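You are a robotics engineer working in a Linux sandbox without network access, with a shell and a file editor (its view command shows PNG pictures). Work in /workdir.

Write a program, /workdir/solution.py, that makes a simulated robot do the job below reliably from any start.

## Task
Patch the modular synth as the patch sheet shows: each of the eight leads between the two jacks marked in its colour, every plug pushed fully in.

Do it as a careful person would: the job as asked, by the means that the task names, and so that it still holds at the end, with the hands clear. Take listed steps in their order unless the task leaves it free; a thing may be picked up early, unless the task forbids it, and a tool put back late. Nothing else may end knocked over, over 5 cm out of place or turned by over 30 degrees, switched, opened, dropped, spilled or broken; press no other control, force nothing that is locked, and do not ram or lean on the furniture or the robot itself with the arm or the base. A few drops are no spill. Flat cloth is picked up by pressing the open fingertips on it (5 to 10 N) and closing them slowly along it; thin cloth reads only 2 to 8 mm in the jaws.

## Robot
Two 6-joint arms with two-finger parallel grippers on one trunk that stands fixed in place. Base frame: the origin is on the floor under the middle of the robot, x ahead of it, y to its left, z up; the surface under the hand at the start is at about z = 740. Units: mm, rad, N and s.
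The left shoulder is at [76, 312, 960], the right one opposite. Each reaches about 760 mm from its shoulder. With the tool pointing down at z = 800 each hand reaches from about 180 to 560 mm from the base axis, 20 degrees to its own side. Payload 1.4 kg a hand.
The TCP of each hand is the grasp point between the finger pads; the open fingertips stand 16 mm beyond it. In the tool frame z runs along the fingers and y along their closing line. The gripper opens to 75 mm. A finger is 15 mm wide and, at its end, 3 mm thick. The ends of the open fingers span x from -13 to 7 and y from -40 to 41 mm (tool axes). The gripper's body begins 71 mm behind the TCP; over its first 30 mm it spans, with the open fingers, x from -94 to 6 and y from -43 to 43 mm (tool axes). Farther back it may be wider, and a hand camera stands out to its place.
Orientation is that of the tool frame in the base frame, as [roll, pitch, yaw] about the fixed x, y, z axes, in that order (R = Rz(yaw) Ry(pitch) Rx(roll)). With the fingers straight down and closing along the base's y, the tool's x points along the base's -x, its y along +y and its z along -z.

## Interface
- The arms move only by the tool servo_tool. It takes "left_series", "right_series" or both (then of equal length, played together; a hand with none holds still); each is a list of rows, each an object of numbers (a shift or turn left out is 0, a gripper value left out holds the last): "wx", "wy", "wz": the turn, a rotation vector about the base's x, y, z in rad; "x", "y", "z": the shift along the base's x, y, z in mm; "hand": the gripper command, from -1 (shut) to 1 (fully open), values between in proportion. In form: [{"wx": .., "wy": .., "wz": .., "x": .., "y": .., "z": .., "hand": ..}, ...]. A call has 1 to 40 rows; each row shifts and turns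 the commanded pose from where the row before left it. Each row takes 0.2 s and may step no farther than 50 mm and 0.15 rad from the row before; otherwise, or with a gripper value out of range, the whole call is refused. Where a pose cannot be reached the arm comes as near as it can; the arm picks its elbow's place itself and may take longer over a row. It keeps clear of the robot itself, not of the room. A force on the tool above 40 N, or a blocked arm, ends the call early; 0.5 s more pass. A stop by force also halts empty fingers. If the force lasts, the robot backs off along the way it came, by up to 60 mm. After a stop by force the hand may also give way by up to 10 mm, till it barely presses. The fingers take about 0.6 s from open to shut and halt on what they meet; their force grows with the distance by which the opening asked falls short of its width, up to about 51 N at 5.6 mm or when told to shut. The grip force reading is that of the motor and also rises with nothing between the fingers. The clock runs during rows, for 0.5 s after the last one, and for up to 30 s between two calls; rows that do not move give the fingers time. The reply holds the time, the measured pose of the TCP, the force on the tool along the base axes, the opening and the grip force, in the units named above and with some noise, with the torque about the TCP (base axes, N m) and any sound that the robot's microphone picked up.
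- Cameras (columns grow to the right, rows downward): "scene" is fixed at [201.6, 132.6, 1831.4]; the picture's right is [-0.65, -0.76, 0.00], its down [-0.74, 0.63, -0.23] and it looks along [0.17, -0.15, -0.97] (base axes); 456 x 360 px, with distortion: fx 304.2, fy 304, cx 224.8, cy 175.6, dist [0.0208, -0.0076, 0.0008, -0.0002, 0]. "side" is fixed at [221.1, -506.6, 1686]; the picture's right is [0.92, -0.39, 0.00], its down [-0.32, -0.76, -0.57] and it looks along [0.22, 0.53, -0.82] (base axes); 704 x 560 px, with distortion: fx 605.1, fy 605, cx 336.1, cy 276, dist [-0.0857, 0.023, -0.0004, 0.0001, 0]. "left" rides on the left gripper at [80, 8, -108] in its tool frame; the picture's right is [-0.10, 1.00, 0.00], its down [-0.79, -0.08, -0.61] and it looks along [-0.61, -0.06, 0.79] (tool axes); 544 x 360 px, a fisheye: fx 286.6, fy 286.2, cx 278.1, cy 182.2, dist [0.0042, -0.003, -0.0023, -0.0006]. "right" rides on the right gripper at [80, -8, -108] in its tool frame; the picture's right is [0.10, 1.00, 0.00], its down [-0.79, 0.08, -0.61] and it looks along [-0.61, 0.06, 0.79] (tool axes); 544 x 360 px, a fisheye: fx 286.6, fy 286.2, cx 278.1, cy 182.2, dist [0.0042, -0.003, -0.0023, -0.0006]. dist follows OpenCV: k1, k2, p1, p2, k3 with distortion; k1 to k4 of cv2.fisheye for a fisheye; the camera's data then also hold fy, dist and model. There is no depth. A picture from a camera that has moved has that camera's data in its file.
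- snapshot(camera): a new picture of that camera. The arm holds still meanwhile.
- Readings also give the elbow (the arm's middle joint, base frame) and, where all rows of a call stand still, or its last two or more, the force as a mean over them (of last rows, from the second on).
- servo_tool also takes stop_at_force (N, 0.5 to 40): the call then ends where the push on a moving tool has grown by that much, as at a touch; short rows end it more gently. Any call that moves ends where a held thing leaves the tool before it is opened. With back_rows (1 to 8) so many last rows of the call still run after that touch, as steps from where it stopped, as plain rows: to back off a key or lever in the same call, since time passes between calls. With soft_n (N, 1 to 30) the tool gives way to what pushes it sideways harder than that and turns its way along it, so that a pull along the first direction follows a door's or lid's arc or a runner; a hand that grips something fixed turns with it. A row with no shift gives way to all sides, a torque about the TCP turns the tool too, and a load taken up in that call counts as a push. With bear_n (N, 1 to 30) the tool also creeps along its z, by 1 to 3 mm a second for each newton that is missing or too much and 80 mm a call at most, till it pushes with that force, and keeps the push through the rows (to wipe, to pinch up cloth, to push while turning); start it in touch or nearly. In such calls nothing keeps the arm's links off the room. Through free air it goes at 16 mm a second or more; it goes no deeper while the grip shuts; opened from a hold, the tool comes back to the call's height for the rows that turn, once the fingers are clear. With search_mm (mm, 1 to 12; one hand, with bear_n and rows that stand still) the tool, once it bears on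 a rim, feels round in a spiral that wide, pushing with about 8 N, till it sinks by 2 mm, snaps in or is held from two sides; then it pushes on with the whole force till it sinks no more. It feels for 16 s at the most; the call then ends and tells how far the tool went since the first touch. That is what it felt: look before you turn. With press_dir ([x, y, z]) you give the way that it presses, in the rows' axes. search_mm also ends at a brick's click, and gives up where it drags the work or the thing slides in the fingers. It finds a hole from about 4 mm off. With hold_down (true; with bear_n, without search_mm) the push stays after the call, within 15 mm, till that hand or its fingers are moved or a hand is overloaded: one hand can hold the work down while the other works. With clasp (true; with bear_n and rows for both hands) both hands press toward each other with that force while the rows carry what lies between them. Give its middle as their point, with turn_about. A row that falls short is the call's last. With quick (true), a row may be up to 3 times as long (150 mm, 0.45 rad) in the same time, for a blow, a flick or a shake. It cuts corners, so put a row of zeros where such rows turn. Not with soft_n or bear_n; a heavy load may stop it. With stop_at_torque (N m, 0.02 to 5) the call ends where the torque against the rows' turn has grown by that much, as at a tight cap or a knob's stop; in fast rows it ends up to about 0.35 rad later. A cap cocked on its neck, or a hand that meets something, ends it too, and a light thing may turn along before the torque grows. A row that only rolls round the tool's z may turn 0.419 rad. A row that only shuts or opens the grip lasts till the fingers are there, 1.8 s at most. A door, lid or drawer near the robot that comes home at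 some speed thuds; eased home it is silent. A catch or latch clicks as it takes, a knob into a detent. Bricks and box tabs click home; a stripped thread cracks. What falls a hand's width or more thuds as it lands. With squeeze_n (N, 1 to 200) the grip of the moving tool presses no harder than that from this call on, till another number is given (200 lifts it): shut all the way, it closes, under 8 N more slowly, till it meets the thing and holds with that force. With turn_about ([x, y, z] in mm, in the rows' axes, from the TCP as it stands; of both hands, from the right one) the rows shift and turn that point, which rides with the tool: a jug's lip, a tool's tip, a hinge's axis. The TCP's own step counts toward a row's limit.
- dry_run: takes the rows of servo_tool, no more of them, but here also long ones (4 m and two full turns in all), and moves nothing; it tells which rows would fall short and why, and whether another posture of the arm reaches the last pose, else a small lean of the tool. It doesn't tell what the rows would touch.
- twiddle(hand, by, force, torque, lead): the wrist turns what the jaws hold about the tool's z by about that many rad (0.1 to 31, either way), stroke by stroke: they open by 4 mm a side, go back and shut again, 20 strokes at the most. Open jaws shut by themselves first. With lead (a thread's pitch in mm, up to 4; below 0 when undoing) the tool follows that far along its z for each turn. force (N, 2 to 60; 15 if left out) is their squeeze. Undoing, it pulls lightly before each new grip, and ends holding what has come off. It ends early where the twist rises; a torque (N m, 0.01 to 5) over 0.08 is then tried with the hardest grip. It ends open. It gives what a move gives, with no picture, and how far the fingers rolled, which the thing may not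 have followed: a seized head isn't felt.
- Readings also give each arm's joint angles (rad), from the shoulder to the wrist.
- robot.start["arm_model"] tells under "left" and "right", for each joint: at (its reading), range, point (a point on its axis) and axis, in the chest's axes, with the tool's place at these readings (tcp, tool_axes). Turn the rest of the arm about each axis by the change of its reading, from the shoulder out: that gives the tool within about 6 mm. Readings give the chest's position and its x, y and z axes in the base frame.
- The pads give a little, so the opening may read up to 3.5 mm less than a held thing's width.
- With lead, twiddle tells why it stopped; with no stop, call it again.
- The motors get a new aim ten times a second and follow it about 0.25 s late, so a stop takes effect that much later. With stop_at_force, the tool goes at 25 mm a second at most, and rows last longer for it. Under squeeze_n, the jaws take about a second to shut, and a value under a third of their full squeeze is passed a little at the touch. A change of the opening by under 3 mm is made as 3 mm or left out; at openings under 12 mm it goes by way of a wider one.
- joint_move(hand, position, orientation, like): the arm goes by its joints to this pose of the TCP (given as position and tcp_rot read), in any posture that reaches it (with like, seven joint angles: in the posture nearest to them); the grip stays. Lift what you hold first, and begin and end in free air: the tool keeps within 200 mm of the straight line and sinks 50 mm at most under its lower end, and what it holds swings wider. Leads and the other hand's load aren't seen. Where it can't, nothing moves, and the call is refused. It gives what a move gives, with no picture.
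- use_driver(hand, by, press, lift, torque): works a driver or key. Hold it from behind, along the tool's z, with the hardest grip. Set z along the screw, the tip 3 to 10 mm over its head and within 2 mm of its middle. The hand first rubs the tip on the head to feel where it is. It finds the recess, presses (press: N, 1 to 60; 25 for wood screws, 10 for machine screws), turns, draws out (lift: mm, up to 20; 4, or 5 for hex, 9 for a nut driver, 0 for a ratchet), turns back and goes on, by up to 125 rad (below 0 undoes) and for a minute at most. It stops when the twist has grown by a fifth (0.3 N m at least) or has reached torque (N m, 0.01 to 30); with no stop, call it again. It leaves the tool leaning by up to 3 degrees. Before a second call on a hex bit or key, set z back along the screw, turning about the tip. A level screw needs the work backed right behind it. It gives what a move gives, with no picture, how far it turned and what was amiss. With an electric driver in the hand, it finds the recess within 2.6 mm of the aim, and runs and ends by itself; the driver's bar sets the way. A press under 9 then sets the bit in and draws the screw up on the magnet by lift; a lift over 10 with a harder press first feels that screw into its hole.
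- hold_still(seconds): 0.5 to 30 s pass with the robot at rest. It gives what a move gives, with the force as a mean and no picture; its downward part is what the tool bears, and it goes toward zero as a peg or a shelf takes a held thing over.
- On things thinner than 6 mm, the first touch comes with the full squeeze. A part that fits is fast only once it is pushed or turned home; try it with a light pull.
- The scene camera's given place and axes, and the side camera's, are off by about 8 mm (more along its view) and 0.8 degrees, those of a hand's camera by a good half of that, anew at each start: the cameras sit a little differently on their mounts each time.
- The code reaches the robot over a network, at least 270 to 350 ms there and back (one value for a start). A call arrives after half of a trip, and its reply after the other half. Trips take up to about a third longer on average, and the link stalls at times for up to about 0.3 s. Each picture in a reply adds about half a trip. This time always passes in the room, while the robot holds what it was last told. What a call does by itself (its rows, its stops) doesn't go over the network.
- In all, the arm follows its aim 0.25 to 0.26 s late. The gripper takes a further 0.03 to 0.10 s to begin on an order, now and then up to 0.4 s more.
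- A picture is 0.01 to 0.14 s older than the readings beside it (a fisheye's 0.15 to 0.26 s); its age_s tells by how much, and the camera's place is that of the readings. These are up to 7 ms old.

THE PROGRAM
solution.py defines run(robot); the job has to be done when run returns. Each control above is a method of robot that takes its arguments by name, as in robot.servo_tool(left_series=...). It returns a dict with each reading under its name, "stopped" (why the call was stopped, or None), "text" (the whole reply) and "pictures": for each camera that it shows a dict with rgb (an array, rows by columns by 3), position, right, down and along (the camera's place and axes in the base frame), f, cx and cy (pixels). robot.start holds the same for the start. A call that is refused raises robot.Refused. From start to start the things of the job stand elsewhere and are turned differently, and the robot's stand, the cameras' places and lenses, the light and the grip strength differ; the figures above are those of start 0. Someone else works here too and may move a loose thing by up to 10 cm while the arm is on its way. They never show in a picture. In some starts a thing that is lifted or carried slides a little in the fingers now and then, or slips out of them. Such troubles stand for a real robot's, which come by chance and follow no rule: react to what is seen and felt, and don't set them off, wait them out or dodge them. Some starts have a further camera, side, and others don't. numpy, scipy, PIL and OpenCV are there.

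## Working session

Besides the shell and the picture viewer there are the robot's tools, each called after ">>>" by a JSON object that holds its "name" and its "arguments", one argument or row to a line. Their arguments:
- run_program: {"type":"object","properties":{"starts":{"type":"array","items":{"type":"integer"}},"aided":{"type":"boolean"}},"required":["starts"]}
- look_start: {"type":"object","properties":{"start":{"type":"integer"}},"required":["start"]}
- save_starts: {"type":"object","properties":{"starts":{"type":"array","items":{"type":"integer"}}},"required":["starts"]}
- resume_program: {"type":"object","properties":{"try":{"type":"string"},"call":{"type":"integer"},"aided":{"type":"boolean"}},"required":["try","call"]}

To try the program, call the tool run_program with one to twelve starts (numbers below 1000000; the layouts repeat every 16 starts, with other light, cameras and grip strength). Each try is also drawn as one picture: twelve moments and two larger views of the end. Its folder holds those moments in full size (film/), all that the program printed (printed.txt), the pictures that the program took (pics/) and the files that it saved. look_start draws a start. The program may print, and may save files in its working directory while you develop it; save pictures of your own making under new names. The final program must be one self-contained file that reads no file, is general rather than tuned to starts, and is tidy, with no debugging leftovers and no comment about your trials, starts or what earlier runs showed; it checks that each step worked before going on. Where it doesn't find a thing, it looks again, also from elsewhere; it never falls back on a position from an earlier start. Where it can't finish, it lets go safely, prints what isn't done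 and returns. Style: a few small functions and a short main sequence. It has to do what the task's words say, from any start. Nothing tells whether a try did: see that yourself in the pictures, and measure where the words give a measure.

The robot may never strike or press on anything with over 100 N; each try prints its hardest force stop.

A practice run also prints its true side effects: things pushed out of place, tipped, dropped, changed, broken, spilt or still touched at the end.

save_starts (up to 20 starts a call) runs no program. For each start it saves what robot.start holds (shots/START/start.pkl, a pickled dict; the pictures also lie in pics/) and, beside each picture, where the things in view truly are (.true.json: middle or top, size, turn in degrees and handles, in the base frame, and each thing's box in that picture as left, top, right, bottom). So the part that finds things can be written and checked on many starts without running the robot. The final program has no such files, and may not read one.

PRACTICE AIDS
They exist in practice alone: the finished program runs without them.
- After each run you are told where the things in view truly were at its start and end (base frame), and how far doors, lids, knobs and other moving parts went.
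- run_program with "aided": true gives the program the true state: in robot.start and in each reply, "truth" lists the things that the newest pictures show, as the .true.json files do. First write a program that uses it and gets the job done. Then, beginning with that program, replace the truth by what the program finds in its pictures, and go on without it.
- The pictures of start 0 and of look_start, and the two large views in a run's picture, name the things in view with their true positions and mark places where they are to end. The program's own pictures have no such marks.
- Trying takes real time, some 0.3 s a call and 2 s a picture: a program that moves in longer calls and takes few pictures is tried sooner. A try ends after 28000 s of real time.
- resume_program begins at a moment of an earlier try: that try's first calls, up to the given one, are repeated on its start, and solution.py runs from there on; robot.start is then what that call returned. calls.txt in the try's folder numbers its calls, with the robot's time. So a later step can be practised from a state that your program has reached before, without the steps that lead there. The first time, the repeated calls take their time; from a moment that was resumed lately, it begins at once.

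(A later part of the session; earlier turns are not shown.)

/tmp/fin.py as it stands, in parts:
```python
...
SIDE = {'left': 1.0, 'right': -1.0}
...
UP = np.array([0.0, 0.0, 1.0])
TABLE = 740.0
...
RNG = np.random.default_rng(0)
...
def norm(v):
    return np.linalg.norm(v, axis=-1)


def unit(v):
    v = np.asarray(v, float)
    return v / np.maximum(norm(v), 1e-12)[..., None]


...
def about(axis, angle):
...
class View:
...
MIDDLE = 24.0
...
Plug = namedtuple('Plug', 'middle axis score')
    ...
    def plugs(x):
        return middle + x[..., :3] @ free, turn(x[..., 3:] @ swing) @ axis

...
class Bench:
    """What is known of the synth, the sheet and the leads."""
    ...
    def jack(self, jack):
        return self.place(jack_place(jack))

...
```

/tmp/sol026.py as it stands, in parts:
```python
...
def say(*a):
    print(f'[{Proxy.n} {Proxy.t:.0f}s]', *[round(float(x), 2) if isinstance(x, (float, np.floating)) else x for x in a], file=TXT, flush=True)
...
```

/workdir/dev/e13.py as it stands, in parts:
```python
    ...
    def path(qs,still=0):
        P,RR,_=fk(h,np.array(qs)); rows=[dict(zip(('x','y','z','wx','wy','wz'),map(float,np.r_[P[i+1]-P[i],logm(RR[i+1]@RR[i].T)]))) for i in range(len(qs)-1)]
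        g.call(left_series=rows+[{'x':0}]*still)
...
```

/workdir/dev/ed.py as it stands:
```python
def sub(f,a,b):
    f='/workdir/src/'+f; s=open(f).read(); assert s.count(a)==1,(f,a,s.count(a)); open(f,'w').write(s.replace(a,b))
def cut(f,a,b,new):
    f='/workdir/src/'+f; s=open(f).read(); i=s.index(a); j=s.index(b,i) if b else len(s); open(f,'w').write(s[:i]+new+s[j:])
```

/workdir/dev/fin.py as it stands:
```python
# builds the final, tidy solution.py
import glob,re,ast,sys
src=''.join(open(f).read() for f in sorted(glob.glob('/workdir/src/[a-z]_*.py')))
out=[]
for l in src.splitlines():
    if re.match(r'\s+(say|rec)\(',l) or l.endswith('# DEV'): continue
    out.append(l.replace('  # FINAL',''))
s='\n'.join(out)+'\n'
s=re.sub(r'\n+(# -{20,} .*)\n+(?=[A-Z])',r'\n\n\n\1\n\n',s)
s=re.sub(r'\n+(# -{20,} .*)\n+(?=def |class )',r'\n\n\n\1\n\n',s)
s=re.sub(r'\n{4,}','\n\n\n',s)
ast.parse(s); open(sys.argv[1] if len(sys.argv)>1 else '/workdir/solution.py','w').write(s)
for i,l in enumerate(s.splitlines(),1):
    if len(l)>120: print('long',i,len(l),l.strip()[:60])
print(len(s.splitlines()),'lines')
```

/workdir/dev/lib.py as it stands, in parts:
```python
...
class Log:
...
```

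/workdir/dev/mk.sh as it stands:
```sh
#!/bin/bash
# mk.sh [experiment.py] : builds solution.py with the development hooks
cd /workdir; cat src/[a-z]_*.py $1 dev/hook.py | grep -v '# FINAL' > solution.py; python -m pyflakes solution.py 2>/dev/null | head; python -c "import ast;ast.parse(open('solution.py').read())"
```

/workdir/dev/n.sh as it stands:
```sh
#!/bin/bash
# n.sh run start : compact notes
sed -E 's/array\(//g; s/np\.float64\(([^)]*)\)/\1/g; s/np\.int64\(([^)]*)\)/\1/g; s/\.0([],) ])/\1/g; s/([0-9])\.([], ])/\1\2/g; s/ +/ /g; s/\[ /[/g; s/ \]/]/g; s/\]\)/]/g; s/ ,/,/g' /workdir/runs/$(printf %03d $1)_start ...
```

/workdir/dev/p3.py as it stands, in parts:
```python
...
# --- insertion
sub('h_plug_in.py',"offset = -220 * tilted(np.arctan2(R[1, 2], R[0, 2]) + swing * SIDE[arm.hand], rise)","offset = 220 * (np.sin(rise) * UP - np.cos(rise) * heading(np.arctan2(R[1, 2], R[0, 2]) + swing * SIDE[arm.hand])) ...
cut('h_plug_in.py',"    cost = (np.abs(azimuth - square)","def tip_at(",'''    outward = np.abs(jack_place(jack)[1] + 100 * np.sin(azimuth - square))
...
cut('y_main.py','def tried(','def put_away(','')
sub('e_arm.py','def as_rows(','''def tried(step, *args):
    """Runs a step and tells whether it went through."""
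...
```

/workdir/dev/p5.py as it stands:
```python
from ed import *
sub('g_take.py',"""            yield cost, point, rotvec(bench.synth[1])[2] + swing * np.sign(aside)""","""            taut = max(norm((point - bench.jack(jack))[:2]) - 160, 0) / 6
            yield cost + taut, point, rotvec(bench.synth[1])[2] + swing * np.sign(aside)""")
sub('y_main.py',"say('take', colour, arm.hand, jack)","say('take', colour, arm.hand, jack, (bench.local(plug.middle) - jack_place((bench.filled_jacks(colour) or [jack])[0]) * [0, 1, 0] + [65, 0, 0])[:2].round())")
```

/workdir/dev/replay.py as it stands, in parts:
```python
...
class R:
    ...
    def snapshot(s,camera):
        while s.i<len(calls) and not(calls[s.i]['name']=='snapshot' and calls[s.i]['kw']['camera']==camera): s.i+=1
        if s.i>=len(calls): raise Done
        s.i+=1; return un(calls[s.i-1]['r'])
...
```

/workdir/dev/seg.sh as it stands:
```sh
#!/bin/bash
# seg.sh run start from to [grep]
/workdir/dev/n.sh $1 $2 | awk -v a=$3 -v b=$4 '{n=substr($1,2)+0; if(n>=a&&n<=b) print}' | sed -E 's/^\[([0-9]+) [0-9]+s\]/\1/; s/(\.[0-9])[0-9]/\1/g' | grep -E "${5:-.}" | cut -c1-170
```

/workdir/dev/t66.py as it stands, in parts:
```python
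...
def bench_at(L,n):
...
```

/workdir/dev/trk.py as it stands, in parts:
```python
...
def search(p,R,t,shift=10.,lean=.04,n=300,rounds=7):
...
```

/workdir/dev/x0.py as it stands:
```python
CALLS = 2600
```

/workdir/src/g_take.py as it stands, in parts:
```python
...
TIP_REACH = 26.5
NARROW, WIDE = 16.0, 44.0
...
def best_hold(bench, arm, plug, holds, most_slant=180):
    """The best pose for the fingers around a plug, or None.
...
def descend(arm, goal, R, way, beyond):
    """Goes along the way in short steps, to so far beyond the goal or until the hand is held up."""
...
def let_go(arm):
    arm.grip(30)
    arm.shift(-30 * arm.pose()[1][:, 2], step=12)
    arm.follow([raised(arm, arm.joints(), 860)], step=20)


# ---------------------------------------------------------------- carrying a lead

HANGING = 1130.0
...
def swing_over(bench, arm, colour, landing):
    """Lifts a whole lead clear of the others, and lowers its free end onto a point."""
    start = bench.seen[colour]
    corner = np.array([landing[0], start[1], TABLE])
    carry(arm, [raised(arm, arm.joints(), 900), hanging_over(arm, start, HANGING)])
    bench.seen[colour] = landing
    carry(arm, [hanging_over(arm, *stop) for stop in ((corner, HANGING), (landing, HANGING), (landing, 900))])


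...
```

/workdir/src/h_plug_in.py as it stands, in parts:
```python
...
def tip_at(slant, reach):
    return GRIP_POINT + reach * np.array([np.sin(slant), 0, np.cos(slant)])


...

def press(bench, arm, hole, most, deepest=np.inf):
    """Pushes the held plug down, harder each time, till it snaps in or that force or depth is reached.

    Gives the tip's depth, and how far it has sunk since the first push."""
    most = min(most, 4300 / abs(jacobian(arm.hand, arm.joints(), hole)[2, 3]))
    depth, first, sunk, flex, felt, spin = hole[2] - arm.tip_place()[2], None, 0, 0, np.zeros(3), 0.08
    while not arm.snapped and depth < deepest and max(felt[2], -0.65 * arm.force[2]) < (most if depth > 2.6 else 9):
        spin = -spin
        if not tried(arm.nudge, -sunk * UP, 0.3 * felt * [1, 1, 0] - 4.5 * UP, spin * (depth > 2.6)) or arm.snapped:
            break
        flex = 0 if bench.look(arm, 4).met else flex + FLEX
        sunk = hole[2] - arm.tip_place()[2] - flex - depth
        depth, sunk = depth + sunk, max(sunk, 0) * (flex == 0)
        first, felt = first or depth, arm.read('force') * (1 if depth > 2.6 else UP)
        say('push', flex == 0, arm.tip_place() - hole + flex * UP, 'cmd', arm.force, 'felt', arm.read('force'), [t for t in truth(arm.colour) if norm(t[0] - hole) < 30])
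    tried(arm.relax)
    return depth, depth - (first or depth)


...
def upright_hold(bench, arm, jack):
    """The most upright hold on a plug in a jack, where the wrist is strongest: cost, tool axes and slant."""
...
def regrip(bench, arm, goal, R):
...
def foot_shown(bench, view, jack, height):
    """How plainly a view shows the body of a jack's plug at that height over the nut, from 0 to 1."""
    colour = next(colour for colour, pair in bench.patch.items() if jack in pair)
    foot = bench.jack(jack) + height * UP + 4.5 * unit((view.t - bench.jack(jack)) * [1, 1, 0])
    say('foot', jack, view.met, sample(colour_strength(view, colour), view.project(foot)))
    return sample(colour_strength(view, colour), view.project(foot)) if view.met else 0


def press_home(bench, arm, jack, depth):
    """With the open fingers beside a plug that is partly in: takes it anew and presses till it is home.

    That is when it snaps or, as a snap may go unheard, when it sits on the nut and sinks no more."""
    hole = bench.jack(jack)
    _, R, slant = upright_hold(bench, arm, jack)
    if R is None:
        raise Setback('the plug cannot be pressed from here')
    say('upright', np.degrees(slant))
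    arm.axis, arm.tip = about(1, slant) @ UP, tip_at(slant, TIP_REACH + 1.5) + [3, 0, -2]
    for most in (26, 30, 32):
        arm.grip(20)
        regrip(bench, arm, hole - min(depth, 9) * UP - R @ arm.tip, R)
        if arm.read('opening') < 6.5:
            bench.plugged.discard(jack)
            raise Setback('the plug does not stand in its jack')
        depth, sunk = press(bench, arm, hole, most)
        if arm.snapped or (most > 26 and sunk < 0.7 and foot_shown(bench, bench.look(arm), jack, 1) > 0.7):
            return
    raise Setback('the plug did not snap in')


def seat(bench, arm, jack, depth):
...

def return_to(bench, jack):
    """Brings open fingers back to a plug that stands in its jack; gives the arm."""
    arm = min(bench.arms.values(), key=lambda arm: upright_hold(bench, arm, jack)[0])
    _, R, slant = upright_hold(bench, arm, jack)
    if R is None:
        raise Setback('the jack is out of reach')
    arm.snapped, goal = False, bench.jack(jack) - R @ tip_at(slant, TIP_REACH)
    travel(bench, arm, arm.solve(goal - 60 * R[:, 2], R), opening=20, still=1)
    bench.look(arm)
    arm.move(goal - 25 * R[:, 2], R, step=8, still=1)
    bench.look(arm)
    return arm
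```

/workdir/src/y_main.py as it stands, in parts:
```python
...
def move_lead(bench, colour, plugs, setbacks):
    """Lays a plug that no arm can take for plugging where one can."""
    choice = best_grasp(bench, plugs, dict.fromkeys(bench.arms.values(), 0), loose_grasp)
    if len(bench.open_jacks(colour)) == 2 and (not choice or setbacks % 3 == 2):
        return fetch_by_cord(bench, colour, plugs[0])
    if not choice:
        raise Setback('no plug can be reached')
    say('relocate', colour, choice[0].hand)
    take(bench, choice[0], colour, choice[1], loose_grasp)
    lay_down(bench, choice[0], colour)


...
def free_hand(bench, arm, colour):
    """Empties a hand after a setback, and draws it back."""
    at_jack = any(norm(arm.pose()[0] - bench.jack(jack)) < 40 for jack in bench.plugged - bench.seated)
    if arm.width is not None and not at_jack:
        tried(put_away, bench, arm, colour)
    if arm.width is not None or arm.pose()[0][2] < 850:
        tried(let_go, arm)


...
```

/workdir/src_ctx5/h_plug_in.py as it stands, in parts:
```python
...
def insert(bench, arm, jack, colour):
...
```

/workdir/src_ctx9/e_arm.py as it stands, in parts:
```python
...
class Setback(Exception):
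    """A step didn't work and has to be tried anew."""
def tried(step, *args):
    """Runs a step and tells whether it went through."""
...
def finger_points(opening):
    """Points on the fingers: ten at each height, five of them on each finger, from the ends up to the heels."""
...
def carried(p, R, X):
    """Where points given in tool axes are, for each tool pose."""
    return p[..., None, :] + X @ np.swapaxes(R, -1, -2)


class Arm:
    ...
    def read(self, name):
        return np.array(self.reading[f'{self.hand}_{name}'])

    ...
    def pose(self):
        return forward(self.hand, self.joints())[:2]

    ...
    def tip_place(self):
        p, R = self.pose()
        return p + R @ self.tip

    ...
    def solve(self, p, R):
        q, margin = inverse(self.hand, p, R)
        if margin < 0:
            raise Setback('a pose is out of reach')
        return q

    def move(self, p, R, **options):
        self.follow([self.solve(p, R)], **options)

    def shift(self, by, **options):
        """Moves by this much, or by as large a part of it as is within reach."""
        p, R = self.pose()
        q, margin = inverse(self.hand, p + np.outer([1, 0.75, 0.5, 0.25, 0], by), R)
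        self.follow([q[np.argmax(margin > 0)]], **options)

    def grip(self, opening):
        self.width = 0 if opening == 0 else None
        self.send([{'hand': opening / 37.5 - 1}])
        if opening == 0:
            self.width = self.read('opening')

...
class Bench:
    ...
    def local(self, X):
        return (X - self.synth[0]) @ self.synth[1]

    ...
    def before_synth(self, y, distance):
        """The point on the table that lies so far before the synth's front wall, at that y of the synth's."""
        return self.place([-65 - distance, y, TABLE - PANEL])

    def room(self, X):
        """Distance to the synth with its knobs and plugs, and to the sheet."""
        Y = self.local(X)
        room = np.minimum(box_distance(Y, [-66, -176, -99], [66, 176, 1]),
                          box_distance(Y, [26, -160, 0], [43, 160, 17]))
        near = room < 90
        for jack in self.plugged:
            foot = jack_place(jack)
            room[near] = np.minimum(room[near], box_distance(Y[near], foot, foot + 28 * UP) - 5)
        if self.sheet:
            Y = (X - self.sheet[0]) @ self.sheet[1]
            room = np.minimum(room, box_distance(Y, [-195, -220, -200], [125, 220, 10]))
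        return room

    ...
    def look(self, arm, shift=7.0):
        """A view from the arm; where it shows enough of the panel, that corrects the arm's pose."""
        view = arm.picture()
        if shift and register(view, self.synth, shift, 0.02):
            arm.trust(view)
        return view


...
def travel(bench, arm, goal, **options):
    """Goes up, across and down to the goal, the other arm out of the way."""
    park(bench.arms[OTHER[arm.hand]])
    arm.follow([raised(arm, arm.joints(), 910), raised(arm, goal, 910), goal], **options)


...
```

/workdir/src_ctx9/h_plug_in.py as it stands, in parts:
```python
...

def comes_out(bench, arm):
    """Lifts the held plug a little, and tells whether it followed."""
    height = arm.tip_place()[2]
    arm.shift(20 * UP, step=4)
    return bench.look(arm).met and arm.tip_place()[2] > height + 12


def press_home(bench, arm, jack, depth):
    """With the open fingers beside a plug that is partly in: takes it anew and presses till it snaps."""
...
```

View /workdir/v/b.png

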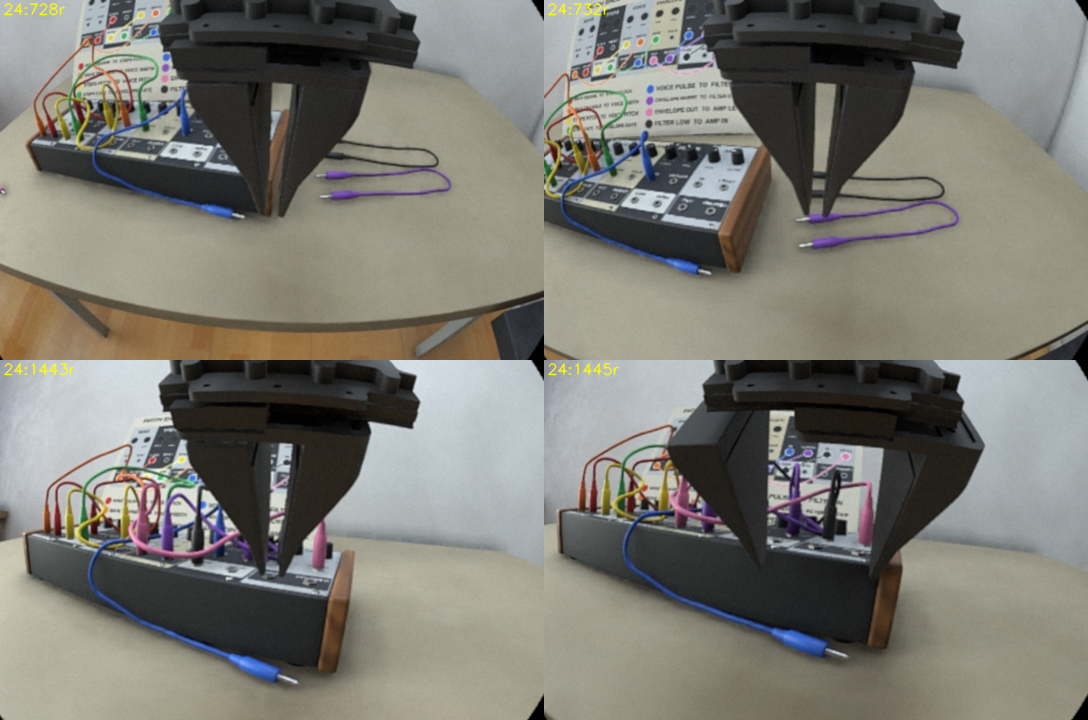

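```bash
cd /workdir/dev; for r in 24 25 26 27; do for d in ../runs/0${r}_start*; do s=${d##*start}; ./n.sh $r $s | awk -v id=$r:$s '/ found /{f=$0} /relocate/{on=1; printf "%s %s %s ", id,$1,$4; split(f,a,"[][()]+"); printf "%s|%s ", a[4],a[5]} on&&/ opening /{match($0,/slant [^ ]+ cost [^ ]+/); printf "%s %s tw%s ", $4, substr($0,RSTART,RLENGTH), $NF} on&&/ lay /{print "lay"; on=0} on&&/SETBACK/{print substr($0,length($0)-25); on=0} /no plug can be/{print id,$1,"UNREACH"}' ; done; done | awk '$3=="UNREACH"{u[$1]++; next} {print} END{for(k in u) print k,"unreachable",u[k]}' | cut -c1-130
```

```text
24:1 [1017 green 400, -327, 744|, -9, 0, 0.81 green'] a move was stopped
24:1 [1035 green 400, -326, 744|, -10, 0, 0.9 green'] a move was stopped
24:1 [1048 blue 570, 252, 744|, -112, 0, 0.89 8.5 slant 89.76 cost 1.1 tw22.0 lay
24:1 [1751 black 390, -178, 744|, 174, 0, 0.66 he plug is no longer there
24:1 [1798 black 419, -372, 744|, 34, 0, 0.7 black'] a move was stopped
24:1 [1810 black 422, -375, 744|, 35, 0, 0.72 he plug is no longer there
24:1 [1874 black 392, -174, 744|, 173, 0, 0.67 he plug is no longer there
24:1 [2518 green 400, -326, 744|, -10, 0, 0.89 green'] a move was stopped
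24:1 [2536 green 400, -327, 744|, -10, 0, 0.82 green'] a move was stopped
24:1 [2560 green 400, -326, 744|, -10, 0, 0.84 green'] a move was stopped
24:1 [2572 green 400, -326, 744|, -11, 0, 0.87 green'] a move was stopped
24:10 [711 blue 682, 212, 744|, -123, 0, 0.83 8.6 slant 132.98 cost 8.35 tw44.43 lay
24:10 [1015 black 684, -232, 744|, 93, 0, 0.81 8.3 slant 73.69 cost 5.46 tw25.72 lay
24:10 [1358 pink 454, -197, 747|, -101, 12, 0.98 8.5 slant 120.76 cost 3.22 tw22.0 lay
24:10 [1380 pink 446, -172, 751|, -107, 19, 0.99 8.5 slant 111.76 cost 0.83 tw22.0 lay
24:10 [1405 pink 416, -196, 750|, -127, 17, 0.96 8.6 slant 94.15 cost 0.2 tw22.0 lay
24:10 [1432 pink 412, -164, 752|, -145, 25, 0.98 8.6 slant 93.83 cost 0.27 tw22.0 lay
24:10 [1460 pink 411, -160, 752|, -146, 26, 0.98 0 slant 93.87 cost 0.24 tw22.0 pink'] the plug was missed
24:10 [1479 pink 411, -159, 750|, -135, 19, 0.97 8.5 slant 93.85 cost 0.2 tw22.0 lay
24:10 [1630 pink 412, -163, 752|, -147, 26, 0.97 8.6 slant 93.67 cost 0.27 tw22.0 lay
24:10 [1659 pink 413, -161, 751|, -149, 26, 0.99 8.5 slant 94.22 cost 0.26 tw22.0 lay
24:10 [1687 pink 411, -159, 751|, -149, 24, 0.99 8.5 slant 94.12 cost 0.25 tw22.0 lay
24:10 [1716 pink 411, -158, 753|, -149, 25, 0.98 8.6 slant 94.03 cost 0.25 tw22.0 lay
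24:10 [1745 pink 412, -158, 752|, -150, 28, 0.97 0 slant 93.99 cost 0.25 tw22.0 pink'] the plug was missed
24:10 [1764 pink 409, -157, 751|, -145, 22, 0.98 8.3 slant 93.94 cost 0.22 tw22.0 lay
24:10 [1791 pink 413, -163, 752|, -147, 27, 0.98 0 slant 94.31 cost 0.24 tw22.0 pink'] the plug was missed
24:4 [588 blue 631, 359, 744|, -90, 0, 0.9 8.2 slant 89.71 cost 1.82 tw22.0 lay
24:4 [938 black 545, -208, 744|, 63, 0, 0.69 8.2 slant -90.02 cost 2.17 tw22.0 lay
24:4 [1555 pink 480, -70, 750|, -106, 19, 0.9 7.9 slant 111.71 cost 3.29 tw22.0 lay
24:4 [1583 pink 427, -58, 748|, -156, 16, 0.94 8.2 slant 89.9 cost 0.19 tw22.0 lay
24:4 [1615 pink 429, -53, 751|, -169, 25, 0.95 8.4 slant 94.03 cost 0.23 tw22.0 lay
24:7 [616 blue 666, 260, 744|, -104, 0, 0.86 8.4 slant 61.55 cost 8.74 tw34.31 lay
24:7 [713 blue 410, -114, 748|, -111, 14, 0.73 8.4 slant 89.98 cost 0.49 tw22.0 lay
24:7 [787 blue 397, -78, 749|, 131, 13, 0.8 8.4 slant 89.45 cost 0.19 tw22.0 lay
24:7 [840 blue 402, -56, 754|, 133, 23, 0.74 8.4 slant 93.74 cost 0.23 tw22.0 lay
24:7 [869 blue 398, -73, 755|, 146, 27, 0.71 8.4 slant 93.79 cost 0.24 tw22.0 lay
24:7 [1433 blue 394, -78, 749|, 138, 11, 0.78 8.6 slant 89.85 cost 0.41 tw22.0 lay
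24:7 [1463 blue 399, -74, 756|, 148, 30, 0.73 8.6 slant 93.62 cost 0.26 tw22.0 lay
24:7 [1492 blue 395, -79, 748|, 137, 13, 0.79 8.6 slant 89.92 cost 0.19 tw22.0 lay
24:7 [1521 blue 394, -84, 749|, 141, 13, 0.74 8.6 slant 89.82 cost 0.2 tw22.0 lay
24:7 [1591 blue 404, -93, 755|, 144, 31, 0.75 8.6 slant 94.08 cost 0.27 tw22.0 lay
24:7 [1620 blue 416, -56, 744|, 113, 0, 0.82 8.4 slant 122.2 cost 2.83 tw22.0 lay
24:7 [1647 blue 414, -61, 748|, 117, 11, 0.85 8.4 slant 121.66 cost 1.26 tw22.0 lay
25:1 [1208 blue 369, -164, 752|, 176, 26, 0.81 8.5 slant 93.89 cost 0.23 tw-1.27 lay
25:10 [104 red 404, 76, 756|, -170, 36, 0.87 8.6 slant 93.82 cost 0.3 tw-2.29 lay
25:10 [802 blue 682, 213, 744|, -122, 0, 0.81 8.6 slant 133.14 cost 8.35 tw-53.94 lay
25:5 [421 orange 687, -233, 744|, 81, 0, 0.83 8 slant -46.69 cost 9.13 tw40.05 lay
25:7 [108 red 423, 131, 772|, 143, 41, 0.78 8.4 slant 94.34 cost 0.35 tw-0.37 lay
25:7 [695 blue 668, 260, 744|, -105, 0, 0.88 8.6 slant 133.3 cost 8.5 tw-55.94 lay
26:16 [951 purple 527, -30, 811|, -173, 37, 0.7 8.4 slant 94.09 cost 0.71 tw-0.82 lay
26:16 [979 purple 419, 20, 748|, 109, 14, 0.88 8.4 slant 103.7 cost 0.19 tw-1.8 lay
26:16 [1008 purple 425, 21, 748|, 107, 13, 0.86 8.4 slant 103.48 cost 0.19 tw0.98 lay
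26:16 [1097 black 529, -239, 744|, 166, 0, 0.75 8.4 slant 89.82 cost 0.17 tw-1.08 lay
26:18 [1436 black 670, -38, 781|, -32, 17, 0.66 he plug is no longer there
26:18 [2001 purple 460, -80, 744|, 74, 0, 0.82 8.2 slant -58.42 cost 8.33 tw3.73 lay
26:19 [1479 black 406, 48, 747|, 122, 10, 0.76 8.5 slant 117.28 cost 0.78 tw0.6 lay
26:22 [106 red 517, -38, 797|, -105, 4, 0.68 8.2 slant -84.01 cost 7.96 tw-27.84 lay
26:22 [324 orange 639, -297, 744|, 54, 0, 0.8 7.8 slant -47 cost 3.6 tw-0.32 lay
26:22 [735 blue  |646, 113, 745 8.3 slant -46.52 cost 12.49 tw-52.97 lay
26:22 [1298 pink 383, -107, 749|, -180, 19, 0.96 8.6 slant 108.76 cost 0.2 tw-1.25 lay
27:24 [344 orange 653, -255, 744|, 115, 0, 0.82 8.3 slant 122.07 cost 9.93 tw62.23 lay
27:24 [1020 black 441, -7, 753|, 121, 19, 0.61 8.3 slant 93.96 cost 0.22 tw0.84 lay
27:24 [1343 pink 424, -158, 748|, 144, 12, 0.95 7.9 slant 120.39 cost 0.78 tw1.1 lay
27:24 [1441 blue 454, -149, 744|, -108, 0, 0.87 'blue'] a move was stopped
27:24 [1453 blue 454, -149, 744|, -109, 0, 0.92 7.9 slant 132.27 cost 13.51 tw-64.72 lay
27:27 [266 yellow 462, 79, 776|, 144, -2, 0.71 s otherwise than it seemed
27:27 [307 yellow 462, 78, 774|, 166, 32, 0.7 8.3 slant 93.97 cost 0.27 tw-0.52 lay
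27:27 [702 blue 659, 253, 744|, -91, 0, 0.88 8.3 slant 75.59 cost 6.39 tw22.44 lay
27:27 [824 blue 454, -16, 768|, -172, 43, 0.79 8.2 slant 93.91 cost 0.36 tw-1.28 lay
27:24 unreachable 8
26:18 unreachable 12
24:4 unreachable 4
```

```bash
cd /workdir/dev; cat > /tmp/e3.py <<'E'
import sys; sys.path.insert(0,'/workdir/dev')
from ed import *
sub('e_arm.py','''    def room(self, X):
''','''    def off_wall(self, X):
        """The level step from the synth's walls out to a point."""
        Y = self.local(X)
        return self.synth[1][:, :2] @ (Y[:2] - np.clip(Y[:2], [-65, -176], [65, 176]))

    def room(self, X):
''')
sub('g_take.py','''# ---------------------------------------------------------------- carrying a lead
''','''def pull_from_wall(bench, plug):
    """Slides a finger down between the synth's wall and a plug that lies against it, and draws the plug out."""
    step = bench.off_wall(plug.middle)
    out, wall = unit(step), np.r_[(plug.middle - step)[:2], TABLE + 4.5]
    holds = [(abs(slant - 90) / 20, slant - flip, 0, MIDDLE, 14) for slant in (72, 90, 108) for flip in (0, 180)]
    choices = [(grasp.cost + RNG.random(), arm, grasp) for arm in bench.arms.values()
               for grasp in [best_hold(bench, arm, Plug(wall + 13 * out, np.cross(out, UP), 1), holds)] if grasp]
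    if not choices:
        raise Setback('the plug at the wall cannot be reached')
    _, arm, grasp = min(choices, key=lambda choice: choice[0])
    fingers = carried(grasp.p, grasp.R, finger_points(14)[:20])
    goal = grasp.p - min(((fingers - wall) @ out).min() + 1, 13 - norm(step)) * out
    say('wall', norm(step), arm.hand, grasp.cost, grasp.R[:, 2], (goal - grasp.p) @ out)
    travel(bench, arm, arm.solve(goal + 25 * out + 50 * UP, grasp.R), opening=14, still=1)
    for aside, height in ((6, 25), (1, 14), (0, 12)):
        bench.look(arm)
        say('wall at', (arm.pose()[0] - goal) @ out, (arm.pose()[0] - goal)[2], arm.read('force'))
        arm.move(goal + aside * out + height * UP, grasp.R, step=5, still=1)
    descend(arm, goal, grasp.R, -UP, 12)
    arm.grip(0)
    arm.shift(50 * out + 4 * UP, step=6)
    say('wall opening', arm.width, arm.read('opening'))
    bench.seen[next(c for c in bench.seen if bench.seen[c] is plug.middle)] = wall + 50 * out
    let_go(arm)


# ---------------------------------------------------------------- carrying a lead
''')
sub('g_take.py',"def pull_from_wall(bench, plug):","def pull_from_wall(bench, colour, plug):")
sub('g_take.py',"bench.seen[next(c for c in bench.seen if bench.seen[c] is plug.middle)] =","bench.seen[colour] =")
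sub('y_main.py','''    if not choice:
        raise Setback('no plug can be reached')
''','''    at_wall = 0 < norm(bench.off_wall(plugs[0].middle)) < 18 and plugs[0].middle[2] < TABLE + 25
    if at_wall and (not choice or setbacks % 2 == 0):
        return pull_from_wall(bench, colour, plugs[0])
    if not choice:
        raise Setback('no plug can be reached')
''')
# one more push after the snap; take a jammed plug out
sub('h_plug_in.py','''    tried(arm.relax)
    return depth''','''    if arm.snapped and arm.command is not None:
        tried(arm.nudge, -UP, -5 * UP, -spin)
        say('after', arm.tip_place() - hole, arm.read('force'))
    tried(arm.relax)
    return depth''')
sub('h_plug_in.py','''    Gives the tip's depth, and how far it has sunk since the first push."""''','''    A snap can come just short of home, so one more push follows it. Gives the tip's depth, and how far it has sunk
    since the first push."""''')
sub('h_plug_in.py','''            return
    raise Setback('the plug did not snap in')
''','''            return
    if comes_out(bench, arm):
        bench.plugged.discard(jack)
    raise Setback('the plug did not snap in')
''')
sub('h_plug_in.py','''def press_home(''','''def comes_out(bench, arm):
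    """Lifts the held plug a little, and tells whether it followed."""
    height = arm.tip_place()[2]
    arm.shift(20 * UP, step=4)
    return bench.look(arm).met and arm.tip_place()[2] > height + 12


def press_home(''')
sub('y_main.py',"< 40 for jack","< 50 for jack")
E
python /tmp/e3.py; cat > t86.py <<'E'
from t66 import *
L=Log('27:24'); b=bench_at(L,728)
for y in (-170,-127,-60,0,60,120,170):
    wall=b.before_synth(y,0)+4.5*UP; out=-b.synth[1][:,0]
    holds = [(abs(slant - 90) / 20, slant - flip, 0, MIDDLE, 14) for slant in (72, 90, 108) for flip in (0, 180)]
    for arm in b.arms.values():
        g=best_hold(b,arm,Plug(wall+13*out,np.cross(out,UP),1),holds)
        if g:
            F=carried(g.p,g.R,finger_points(14)); d=(F-wall)@out; low=F[:,2]<793
            print(y,arm.hand,round(g.cost,1),g.R[:,2],'gap ends',d[:20].min().round(1),'all',d[low].min().round(1),'z',np.sort(F[:10,2]-TABLE)[[0,-1]])
E
python t86.py
```

```text
(no output)
```

```bash
cd /workdir/dev; cat > t86.py <<'E'
from t66 import *
L=Log('27:24'); b=bench_at(L,728)
for y in (-170,-127,-40,60,120):
    wall=b.before_synth(y,0)+4.5*UP; out=-b.synth[1][:,0]
    for arm in b.arms.values():
      for dist in (13,15,17,20,25,30):
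        holds = [(abs(slant - 90) / 20, slant - flip, 0, MIDDLE, 14) for slant in (72, 90, 108,122,133) for flip in (0, 180)]
        g=best_hold(b,arm,Plug(wall+dist*out,np.cross(out,UP),1),holds)
        if g:
            F=carried(g.p,g.R,finger_points(14)); d=(F-wall)@out; low=F[:,2]<793
            print(y,arm.hand,dist,round(g.cost,1),g.R[:,2],'gap ends',d[:20].min().round(1),'all',d[low].min().round(1),'z',np.sort(F[:10,2]-TABLE)[[0,-1]]); break
E
python t86.py
```

```text
-170 left 25 6.1 [ 0.17 -0.55 -0.82] gap ends 14.1 all 9.6 z [-2.87  7.96]
-170 right 15 5.3 [ 0.34 -0.03 -0.94] gap ends 4.2 all 4.2 z [-2.88  3.96]
-127 left 25 6.1 [ 0.17 -0.55 -0.82] gap ends 14.1 all 9.6 z [-2.87  7.96]
-127 right 15 5.4 [ 0.34 -0.03 -0.94] gap ends 4.2 all 4.2 z [-2.88  3.96]
-40 left 15 5.4 [ 0.34 -0.03 -0.94] gap ends 4.2 all 4.2 z [-2.88  3.96]
-40 right 15 5.4 [ 0.34 -0.03 -0.94] gap ends 4.2 all 4.2 z [-2.88  3.96]
60 left 15 5.4 [ 0.34 -0.03 -0.94] gap ends 4.2 all 4.2 z [-2.88  3.96]
60 right 15 5.5 [ 0.34 -0.03 -0.94] gap ends 4.2 all 4.2 z [-2.88  3.96]
120 left 15 5.4 [ 0.34 -0.03 -0.94] gap ends 4.2 all 4.2 z [-2.88  3.96]
120 right 25 6.1 [ 0.27  0.51 -0.82] gap ends 14.1 all 9.6 z [-2.87  7.96]
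```

```bash
cd /workdir/dev; python - <<'E'
from ed import *
cut('g_take.py','def pull_from_wall(','# ------','''def pull_from_wall(bench, colour, plug):
    """Slides a finger down between the synth's wall and a plug that lies against it, and draws the plug out."""
    step = bench.off_wall(plug.middle)
    out, wall = unit(step), np.r_[(plug.middle - step)[:2], TABLE + 4.5]
    holds = [(0, slant, 0, MIDDLE, 13) for slant in (90, -90)]
    choices = [(grasp.cost + RNG.random(), arm, grasp) for arm in bench.arms.values()
               for grasp in [best_hold(bench, arm, Plug(wall + 16 * out, np.cross(out, UP), 1), holds)] if grasp]
    if not choices:
        raise Setback('the plug at the wall cannot be reached')
    _, arm, grasp = min(choices, key=lambda choice: choice[0])
    gap = ((carried(grasp.p, grasp.R, finger_points(13)[:20]) - wall) @ out).min()
    goal = grasp.p - min(gap + 1, 16 - norm(step)) * out
    say('wall', norm(step), arm.hand, grasp.cost, grasp.R[:, 2], gap, (goal - grasp.p) @ out)
    travel(bench, arm, arm.solve(goal + 25 * out + 50 * UP, grasp.R), opening=13, still=1)
    for aside, height in ((7, 25), (1, 14), (0, 11)):
        bench.look(arm)
        say('wall at', (arm.pose()[0] - goal) @ out, (arm.pose()[0] - goal)[2], arm.read('force'))
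        arm.move(goal + aside * out + height * UP, grasp.R, step=5, still=1)
    descend(arm, goal, grasp.R, -UP, 12)
    arm.grip(0)
    arm.shift(50 * out + 4 * UP, step=6)
    say('wall opening', arm.width, arm.read('opening'))
    bench.seen[colour] = wall + 50 * out
    let_go(arm)


''')
E
cat > mkres.py <<'E'
# mkres.py run:start call 'body' : experiment file that restores the bench of that moment
from lib import *
import base64
L=Log(sys.argv[1]); n=int(sys.argv[2]); st=L.looks[min(m for m in L.looks if m>n)]['state']
lst=lambda x: {k:lst(v) for k,v in x.items()} if isinstance(x,dict) else tuple(lst(v) for v in x) if isinstance(x,tuple) else ('A',x.tolist()) if isinstance(x,np.ndarray) else float(x) if isinstance(x,np.floating) else x
open('/workdir/dev/x2.py','w').write(f'''
CALLS = 600
STATE = {lst(st)!r}
def arr(x): return {{k: arr(v) for k, v in x.items()}} if isinstance(x, dict) else (np.array(x[1]) if isinstance(x[0], str) else tuple(map(arr, x))) if isinstance(x, tuple) else x
def run(robot):
    st = arr(STATE); robot.start = dict(robot.start, pictures={{h: robot.snapshot(camera=h)['pictures'][h] for h in SIDE}})
    bench = Bench(robot)
    bench.synth, bench.sheet, bench.patch, bench.edge, bench.span, bench.seen = (st[k] for k in ('synth', 'sheet', 'patch', 'edge', 'span', 'seen'))
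    bench.plugged, bench.seated = set(st['plugged']), set(st['plugged'])
    for h, a in bench.arms.items():
        a.offset = a.usual_offset = st['arms'][h]['offset']; a.mount, a.white = st['arms'][h]['mount'], st['arms'][h]['white']
    globals()['calibrate_arms'] = lambda b: None
    {sys.argv[3]}
''')
E
python mkres.py 27:24 723 "patch_lead(bench, 'blue')"; cd ..; dev/mk.sh dev/x2.py; grep -n "^7[12][0-9]" runs/027_start24/calls.txt | sed -n 10,16p | cut -c1-150; head -3 runs/027_start24/calls.txt | cut -c1-150;  cut -c1-200 dev/x2.py | head -4
```

```text
719:719 1183.8 s servo_tool
720:720 1185.1 s servo_tool
721:721 1186.2 s servo_tool
722:722 1187.8 s servo_tool
723:723 1189.5 s servo_tool
724:724 1193.1 s servo_tool
725:725 1193.7 s snapshot
1 3.4 s servo_tool
2 5.9 s servo_tool
3 6.3 s snapshot

CALLS = 600
STATE = {'synth': (('A', [546.8258968493489, -23.985032513319652, 792.5]), ('A', [[0.9952120915536905, 0.09773890128975847, 0.0], [-0.09773890128975846, 0.9952120915536905, 0.0], [0.0, 0.0, 1.0]])), '
def arr(x): return {k: arr(v) for k, v in x.items()} if isinstance(x, dict) else (np.array(x[1]) if isinstance(x[0], str) else tuple(map(arr, x))) if isinstance(x, tuple) else x
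```

```bash
cd /workdir/dev; ./seg.sh 27 25 238 290 "found|closer|down|open|steep"; ./seg.sh 27 27 240 296 "found|closer|down|open|steep"; python - <<'E'
from lib import *
L=Log('27:25'); M=Log('27:27')
f=lambda L,a,b:[n for n in L.looks if a<=n<=b]
print(f(L,238,292),f(M,172,184),f(M,240,256))
E
```

```text
238 found yellow [([411, 149, 755], 147, 26, 0.7)] []
243 closer [-3.6 1.5 -1.9] 0 0.8
245 closer [-0.0 -1.7 0.3] 0.6 0.9
247 down 5.6 0.9 [-2.4 0.5 4.8] -0.4
248 down 5.7 1.4 [-3.9 0.9 8.9] -0.6
249 down 4.3 2.2 [-1.1 -1.4 11.4] -1.0
250 opening 0 tip [17.3 0 28.2] slant 59.8 cost 5.7 way [0.4 -0.1 -0.8] short 4.3 33 twist -17.6
257 found yellow [([415, 152, 751], 140, 25, 0.7)] []
261 closer [-1.8 1.6 -1.1] 0.6 0.8
263 closer [-0.8 -1.6 0.6] 1.1 0.8
265 down 3.2 -0.5 [0.6 0.3 0.5] 0.0
266 down 0.4 -0.3 [-1 0.8 0.9] -0.0
267 down -3.4 -1.2 [-2.3 1.3 1.7] -0.0
268 opening 11.2 tip [22.3 0 22.8] slant 58.1 cost 7.2 way [0.1 -0.4 -0.9] short -3.4 37 twist -33.7
277 found yellow [([416, 149, 752], 141, 26, 0.8)] []
281 closer [-2.8 0.0 -1.1] 0.0 0.8
283 closer [0.1 -0.4 0.1] 0.3 0.9
285 down 3.0 -0.7 [1 -0.8 0.3] 0.0
286 down 1.6 -0.2 [-2.7 1.5 4.3] -0.0
287 opening 8.4 tip [19.4 0 26.7] slant 59.5 cost 6.7 way [0.4 -0.3 -0.8] short 1.6 37 twist -31.8
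242 found yellow [([472, 76, 786], -27, -3, 0.7)] []
247 closer [0.0 -3.3 -3.9] 30.9 0.5
249 closer [-1.1 1.6 1.5] 2.8 0.6
251 down 2.6 -0.0 [-1.2 -0.9 2.6] -0.0
252 down -1.5 -1.0 [-1.9 -1 1.7] 0.0
253 down -5.2 -1.4 [-1.5 -1.4 2.5] -0.0
254 opening 0 tip [24.0 0 21.2] slant 72.0 cost 1.6 way [0.1 0.8 -0.5] short -5.2 16 twist -25.0
266 found yellow [([462, 79, 776], 144, -2, 0.7)] []
270 closer [1.8 -1.7 2.6] 30.4 0.6
283 found yellow [([472, 78, 785], -28, -11, 0.7)] []
288 closer [-0.5 -1.9 -2.6] 24.1 0.5
290 closer [-0.3 0.6 0.7] 2.0 0.6
292 down 3.9 0.2 [-0.8 -1.3 2.5] 0.0
293 down 0.1 0.4 [-0.7 -1.8 1.8] -0.0
294 down -2.6 -0.1 [-1.5 -2.3 1.9] -0.0
295 opening 0 tip [23.6 0 23.7] slant 72.3 cost 0.9 way [0.1 0.8 -0.5] short -2.6 16 twist -27.9
[238, 241, 243, 245, 255, 257, 259, 261, 263, 275, 277, 279, 281, 283, 292] [184] [242, 245, 247, 249]
```

>>> {"name": "resume_program", "arguments": {
  "try": "runs/027_start24",
  "call": 723,
  "aided": true
}}

```text
start 24: the program ran to its end; ended at 1332 s after 89 calls; force stops 0; side effects: none; picture: runs/028_start24/film.png
truly, at the start (base frame, mm): red synth lead middle [593.0, 281.0, 743.0]; red patch plug middle [551.0, 188.0, 745.0], turned -13.0 degrees; red patch plug middle [588.0, 179.0, 745.0], turned -13.0 degrees; orange synth lead middle [692.0, -367.0, 742.0]; orange patch plug middle [636.0, -282.0, 745.0], turned -149.0 degrees; orange patch plug middle [673.0, -267.0, 745.0], turned -113.0 degrees; yellow synth lead middle [354.0, -263.0, 742.0]; yellow patch plug middle [381.0, -164.0, 745.0], turned -28.0 degrees; yellow patch plug middle [417.0, -183.0, 745.0], turned -27.0 degrees; green synth lead middle [393.0, 219.0, 743.0]; green patch plug middle [368.0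, 121.0, 745.0], turned -11.0 degrees; green patch plug middle [408.0, 120.0, 745.0], turned -175.0 degrees; blue synth lead middle [622.0, 305.0, 743.0]; blue patch plug middle [654.0, 207.0, 745.0], turned -77.0 degrees; blue patch plug middle [672.0, 220.0, 745.0], turned 19.0 degrees; purple synth lead middle [516.0, -386.0, 742.0]
truly, at the end (base frame, mm): red synth lead middle [554.0, 26.0, 830.0]; red patch plug middle [545.0, 49.0, 803.0], turned 140.0 degrees; red patch plug middle [515.0, 81.0, 803.0], turned -46.0 degrees; orange synth lead middle [564.0, 42.0, 866.0]; orange patch plug middle [519.0, 109.0, 803.0], turned -40.0 degrees; orange patch plug middle [533.0, -32.0, 803.0], turned -16.0 degrees; yellow synth lead middle [525.0, 7.0, 819.0]; yellow patch plug middle [537.0, -5.0, 803.0], turned 36.0 degrees; yellow patch plug middle [511.0, 54.0, 803.0], turned 139.0 degrees; green synth lead middle [573.0, -13.0, 855.0]; green patch plug middle [507.0, 27.0, 803.0], turned -132.0 degrees; green patch plug middle [529.0, -59.0, 803.0], turned 139.0 degrees; blue synth lead middle [525.0, -38.0, 828.0]; blue patch plug middle [521.0, -114.0, 803.0], turned 128.0 degrees; blue patch plug middle [499.0, -28.0, 803.0], turned -20.0 degrees; purple synth lead middle [516.0, -386.0, 742.0]
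```

```bash
cd /workdir; dev/seg.sh 28 24 0 100 | sed -E 's/cmd \[[^]]*\]//' | cut -c1-150
```

```text
4 met 166 []
7 met 134 [0.8]
7 found blue [([464, -143, 744], -98, 0, 0.8)] [([521, -114, 803], 1), ([450, -166, 745], 90)]
7 wall 6.1 right 5.0 [0.3 -0.0 -0.9] 5.6 -6.6
9 wall at 24.0 51.2 [-0.8 -1 0.9]
11 wall at 7.7 25.3 [-1.7 -0.7 0.8]
13 wall at 3.2 13.4 [-4.3 -0.9 1.4]
15 down 7.9 -0.0 [-6.2 0 5.7] -0.1
16 down 5.6 0.5 [-5.4 2.2 8.3] -0.0
17 down 5.1 0.6 [-10.6 3.3 21.3] -0.2
19 wall opening 7.9 7.9
24 met 143 []
26 met 157 [0.8]
26 found blue [([428, -143, 746], -122, -14, 0.8)] [([521, -114, 803], 1), ([417, -163, 745], 90)]
26 take blue right (0, 5) [-42 -61]
30 closer [0.2 -0.1 0.0] 8.0 0.9
32 closer [-0.3 2.1 -0.2] 0.4 1.0
34 down 6.7 -0.5 [-1.9 -1.9 1.2] -0.0
35 down 3.2 0.1 [-1.9 -1.2 1.5] -0.0
36 down 0.7 -0.3 [1.7 2.2 2.3] -0.0
37 down 0.1 0.0 [-2.9 -1.7 5.2] -0.1
38 opening 7.9 tip [16.4 0 30.3] slant 51.3 cost 4.2 way [0 -0 -1] short 0.1 34 twist 36.8
40 plan (0, 5) right az 29.3 lean 51.3 cost 0.7
53 held [129, 150, 161] [178, 180, 180, 173] 243.7
53 side 4.3 0.4 1 -2.8 12 0.5 [([521, -114, 803], 0), ([502, -30, 827], 10)]
53 plan (0, 5) right az 29.3 lean 57.3 cost 3.2
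55 hover [-0.9 0.6 4.8]
57 hover [0.2 1.4 3.0]
59 hover [-0.4 0.5 2.1]
62 push True [-0.4 -1.2 0.0]  felt [1.6 0.5 3.6] []
64 push True [-2.8 -2.4 -5.3]  felt [3 2.2 5.7] [([499, -28, 811], 2)]
66 push True [-2.9 -2.2 -8.5]  felt [-3 -1 14.2] [([499, -28, 807], 2)]
70 upright 20.0
73 regrip [0.9 -0.1 3.4]
75 regrip [-0.6 -0.6 0.9]
78 push True [-0.3 -0.5 -8.4]  felt [-1.3 -1.6 5.2] [([499, -28, 807], 2)]
80 push True [-0.4 -0.5 -8.5]  felt [2.2 1.6 11.6] [([499, -28, 807], 2)]
82 push True [-0.4 -0.4 -9.9]  felt [-1.6 -0.5 13.7] [([499, -28, 806], 1)]
83 heard snap
84 after [-3.7 -3.4 -16.2] [2.2 1.7 22.5]
89 DONE blue (0, 5) True
89 end real 2916.5
```

```bash
cd /workdir/dev; python - <<'E'
from ed import *
cut('h_plug_in.py','def press_home(','def return_to(','''def sits_home(bench, arm, jack):
    return foot_shown(bench, bench.look(arm), jack, 1.2) > 0.5


def press_home(bench, arm, jack, depth):
    """With the open fingers beside a plug that is partly in: takes it anew and presses till it is home.

    That is when it sits on the nut and has snapped or, as a snap may go unheard, sinks no more. A plug that has
    snapped but isn't seen on the nut is pressed once more."""
    hole = bench.jack(jack)
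    _, R, slant = upright_hold(bench, arm, jack)
    if R is None:
        raise Setback('the plug cannot be pressed from here')
    say('upright', np.degrees(slant))
    arm.axis, arm.tip = about(1, slant) @ UP, tip_at(slant, TIP_REACH + 1.5) + [3, 0, -2]
    for most in (26, 30, 32):
        snapped_before, arm.snapped = arm.snapped, False
        arm.grip(20)
        regrip(bench, arm, hole - min(depth, 9) * UP - R @ arm.tip, R)
        if arm.read('opening') < 6.5 and not snapped_before:
            bench.plugged.discard(jack)
            raise Setback('the plug does not stand in its jack')
        depth, sunk = press(bench, arm, hole, most, 14) if snapped_before else press(bench, arm, hole, most)
        if snapped_before or ((arm.snapped or (most > 26 and sunk < 0.7)) and sits_home(bench, arm, jack)):
            return
    if not arm.snapped:
        if comes_out(bench, arm):
            bench.plugged.discard(jack)
        raise Setback('the plug did not snap in')


def seat(bench, arm, jack, depth):
    """Presses a plug home that stands in its jack, and draws the hand back."""
    if not (arm.snapped and sits_home(bench, arm, jack)):
        arm.grip(20)
        press_home(bench, arm, jack, depth)
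    bench.seated.add(jack)
    arm.grip(NARROW)
    arm.shift(-45 * arm.pose()[1][:, 2], step=12)


''')
sub('h_plug_in.py',"press(bench, arm, hole, most, 14) if snapped_before else press(bench, arm, hole, most)","press(bench, arm, hole, most, 18)")
sub('h_plug_in.py',"def press(bench, arm, hole, most, deepest=np.inf):","def press(bench, arm, hole, most, deepest):")
sub('h_plug_in.py',"""        if arm.read('opening') < 6.5 and not snapped_before:
""","""        if arm.read('opening') < 6.5:
            if snapped_before:
                return
""")
E
sed -n '/^def press(/,/^def find_hole/p' ../src/h_plug_in.py | grep -v "say("; grep -h "push" ../runs/02[5-7]*/notes.txt | python -c "
import sys,re,numpy as np
d=[-float(re.search(r'push \w+ \[\S+ \S+ (\S+)\]',re.sub(r'\[ +','[',re.sub(r' +\]',']',re.sub(' +',' ',l))))[1]) for l in sys.stdin if re.search(r'push \w+ \[',l)]
print(np.histogram(d,np.arange(10,24))[0])"
```

```text
def press(bench, arm, hole, most, deepest):
    """Pushes the held plug down, harder each time, till it snaps in or that force or depth is reached.

    A snap can come just short of home, so one more push follows it. Gives the tip's depth, and how far it has sunk
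    since the first push."""
    most = min(most, 4300 / abs(jacobian(arm.hand, arm.joints(), hole)[2, 3]))
    depth, first, sunk, flex, felt, spin = hole[2] - arm.tip_place()[2], None, 0, 0, np.zeros(3), 0.08
    while not arm.snapped and depth < deepest and max(felt[2], -0.65 * arm.force[2]) < (most if depth > 2.6 else 9):
        spin = -spin
        if not tried(arm.nudge, -sunk * UP, 0.3 * felt * [1, 1, 0] - 4.5 * UP, spin * (depth > 2.6)) or arm.snapped:
            break
        flex = 0 if bench.look(arm, 4).met else flex + FLEX
        sunk = hole[2] - arm.tip_place()[2] - flex - depth
        depth, sunk = depth + sunk, max(sunk, 0) * (flex == 0)
        first, felt = first or depth, arm.read('force') * (1 if depth > 2.6 else UP)
    if arm.snapped and arm.command is not None:
        tried(arm.nudge, -UP, -5 * UP, -spin)
    tried(arm.relax)
    return depth, depth - (first or depth)


def find_hole(bench, arm, hole, R, pecks):
[104  66  43  21  18  14   5   5   0   0   0   0   0]
```

```bash
cd /workdir; python dev/fin.py /tmp/fin.py; dev/mk.sh dev/x0.py; cd dev; python replay.py /workdir/solution.py 27:29 110; cut -c1-130 /tmp/rp/notes.txt | grep -E "snap|after|foot|DONE|Error|SETB|line"; rm -rf ../src_ctx9; cp -r ../src ../src_ctx9
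```

```text
1710 lines
replayed 110 11.261632919311523
[99 172s] heard snap
[100 173s] after [  3.26   1.25 -10.94] [ 0.5 -0.4  9.2]
[104 177s] foot (1, 2) 0 0.0
```

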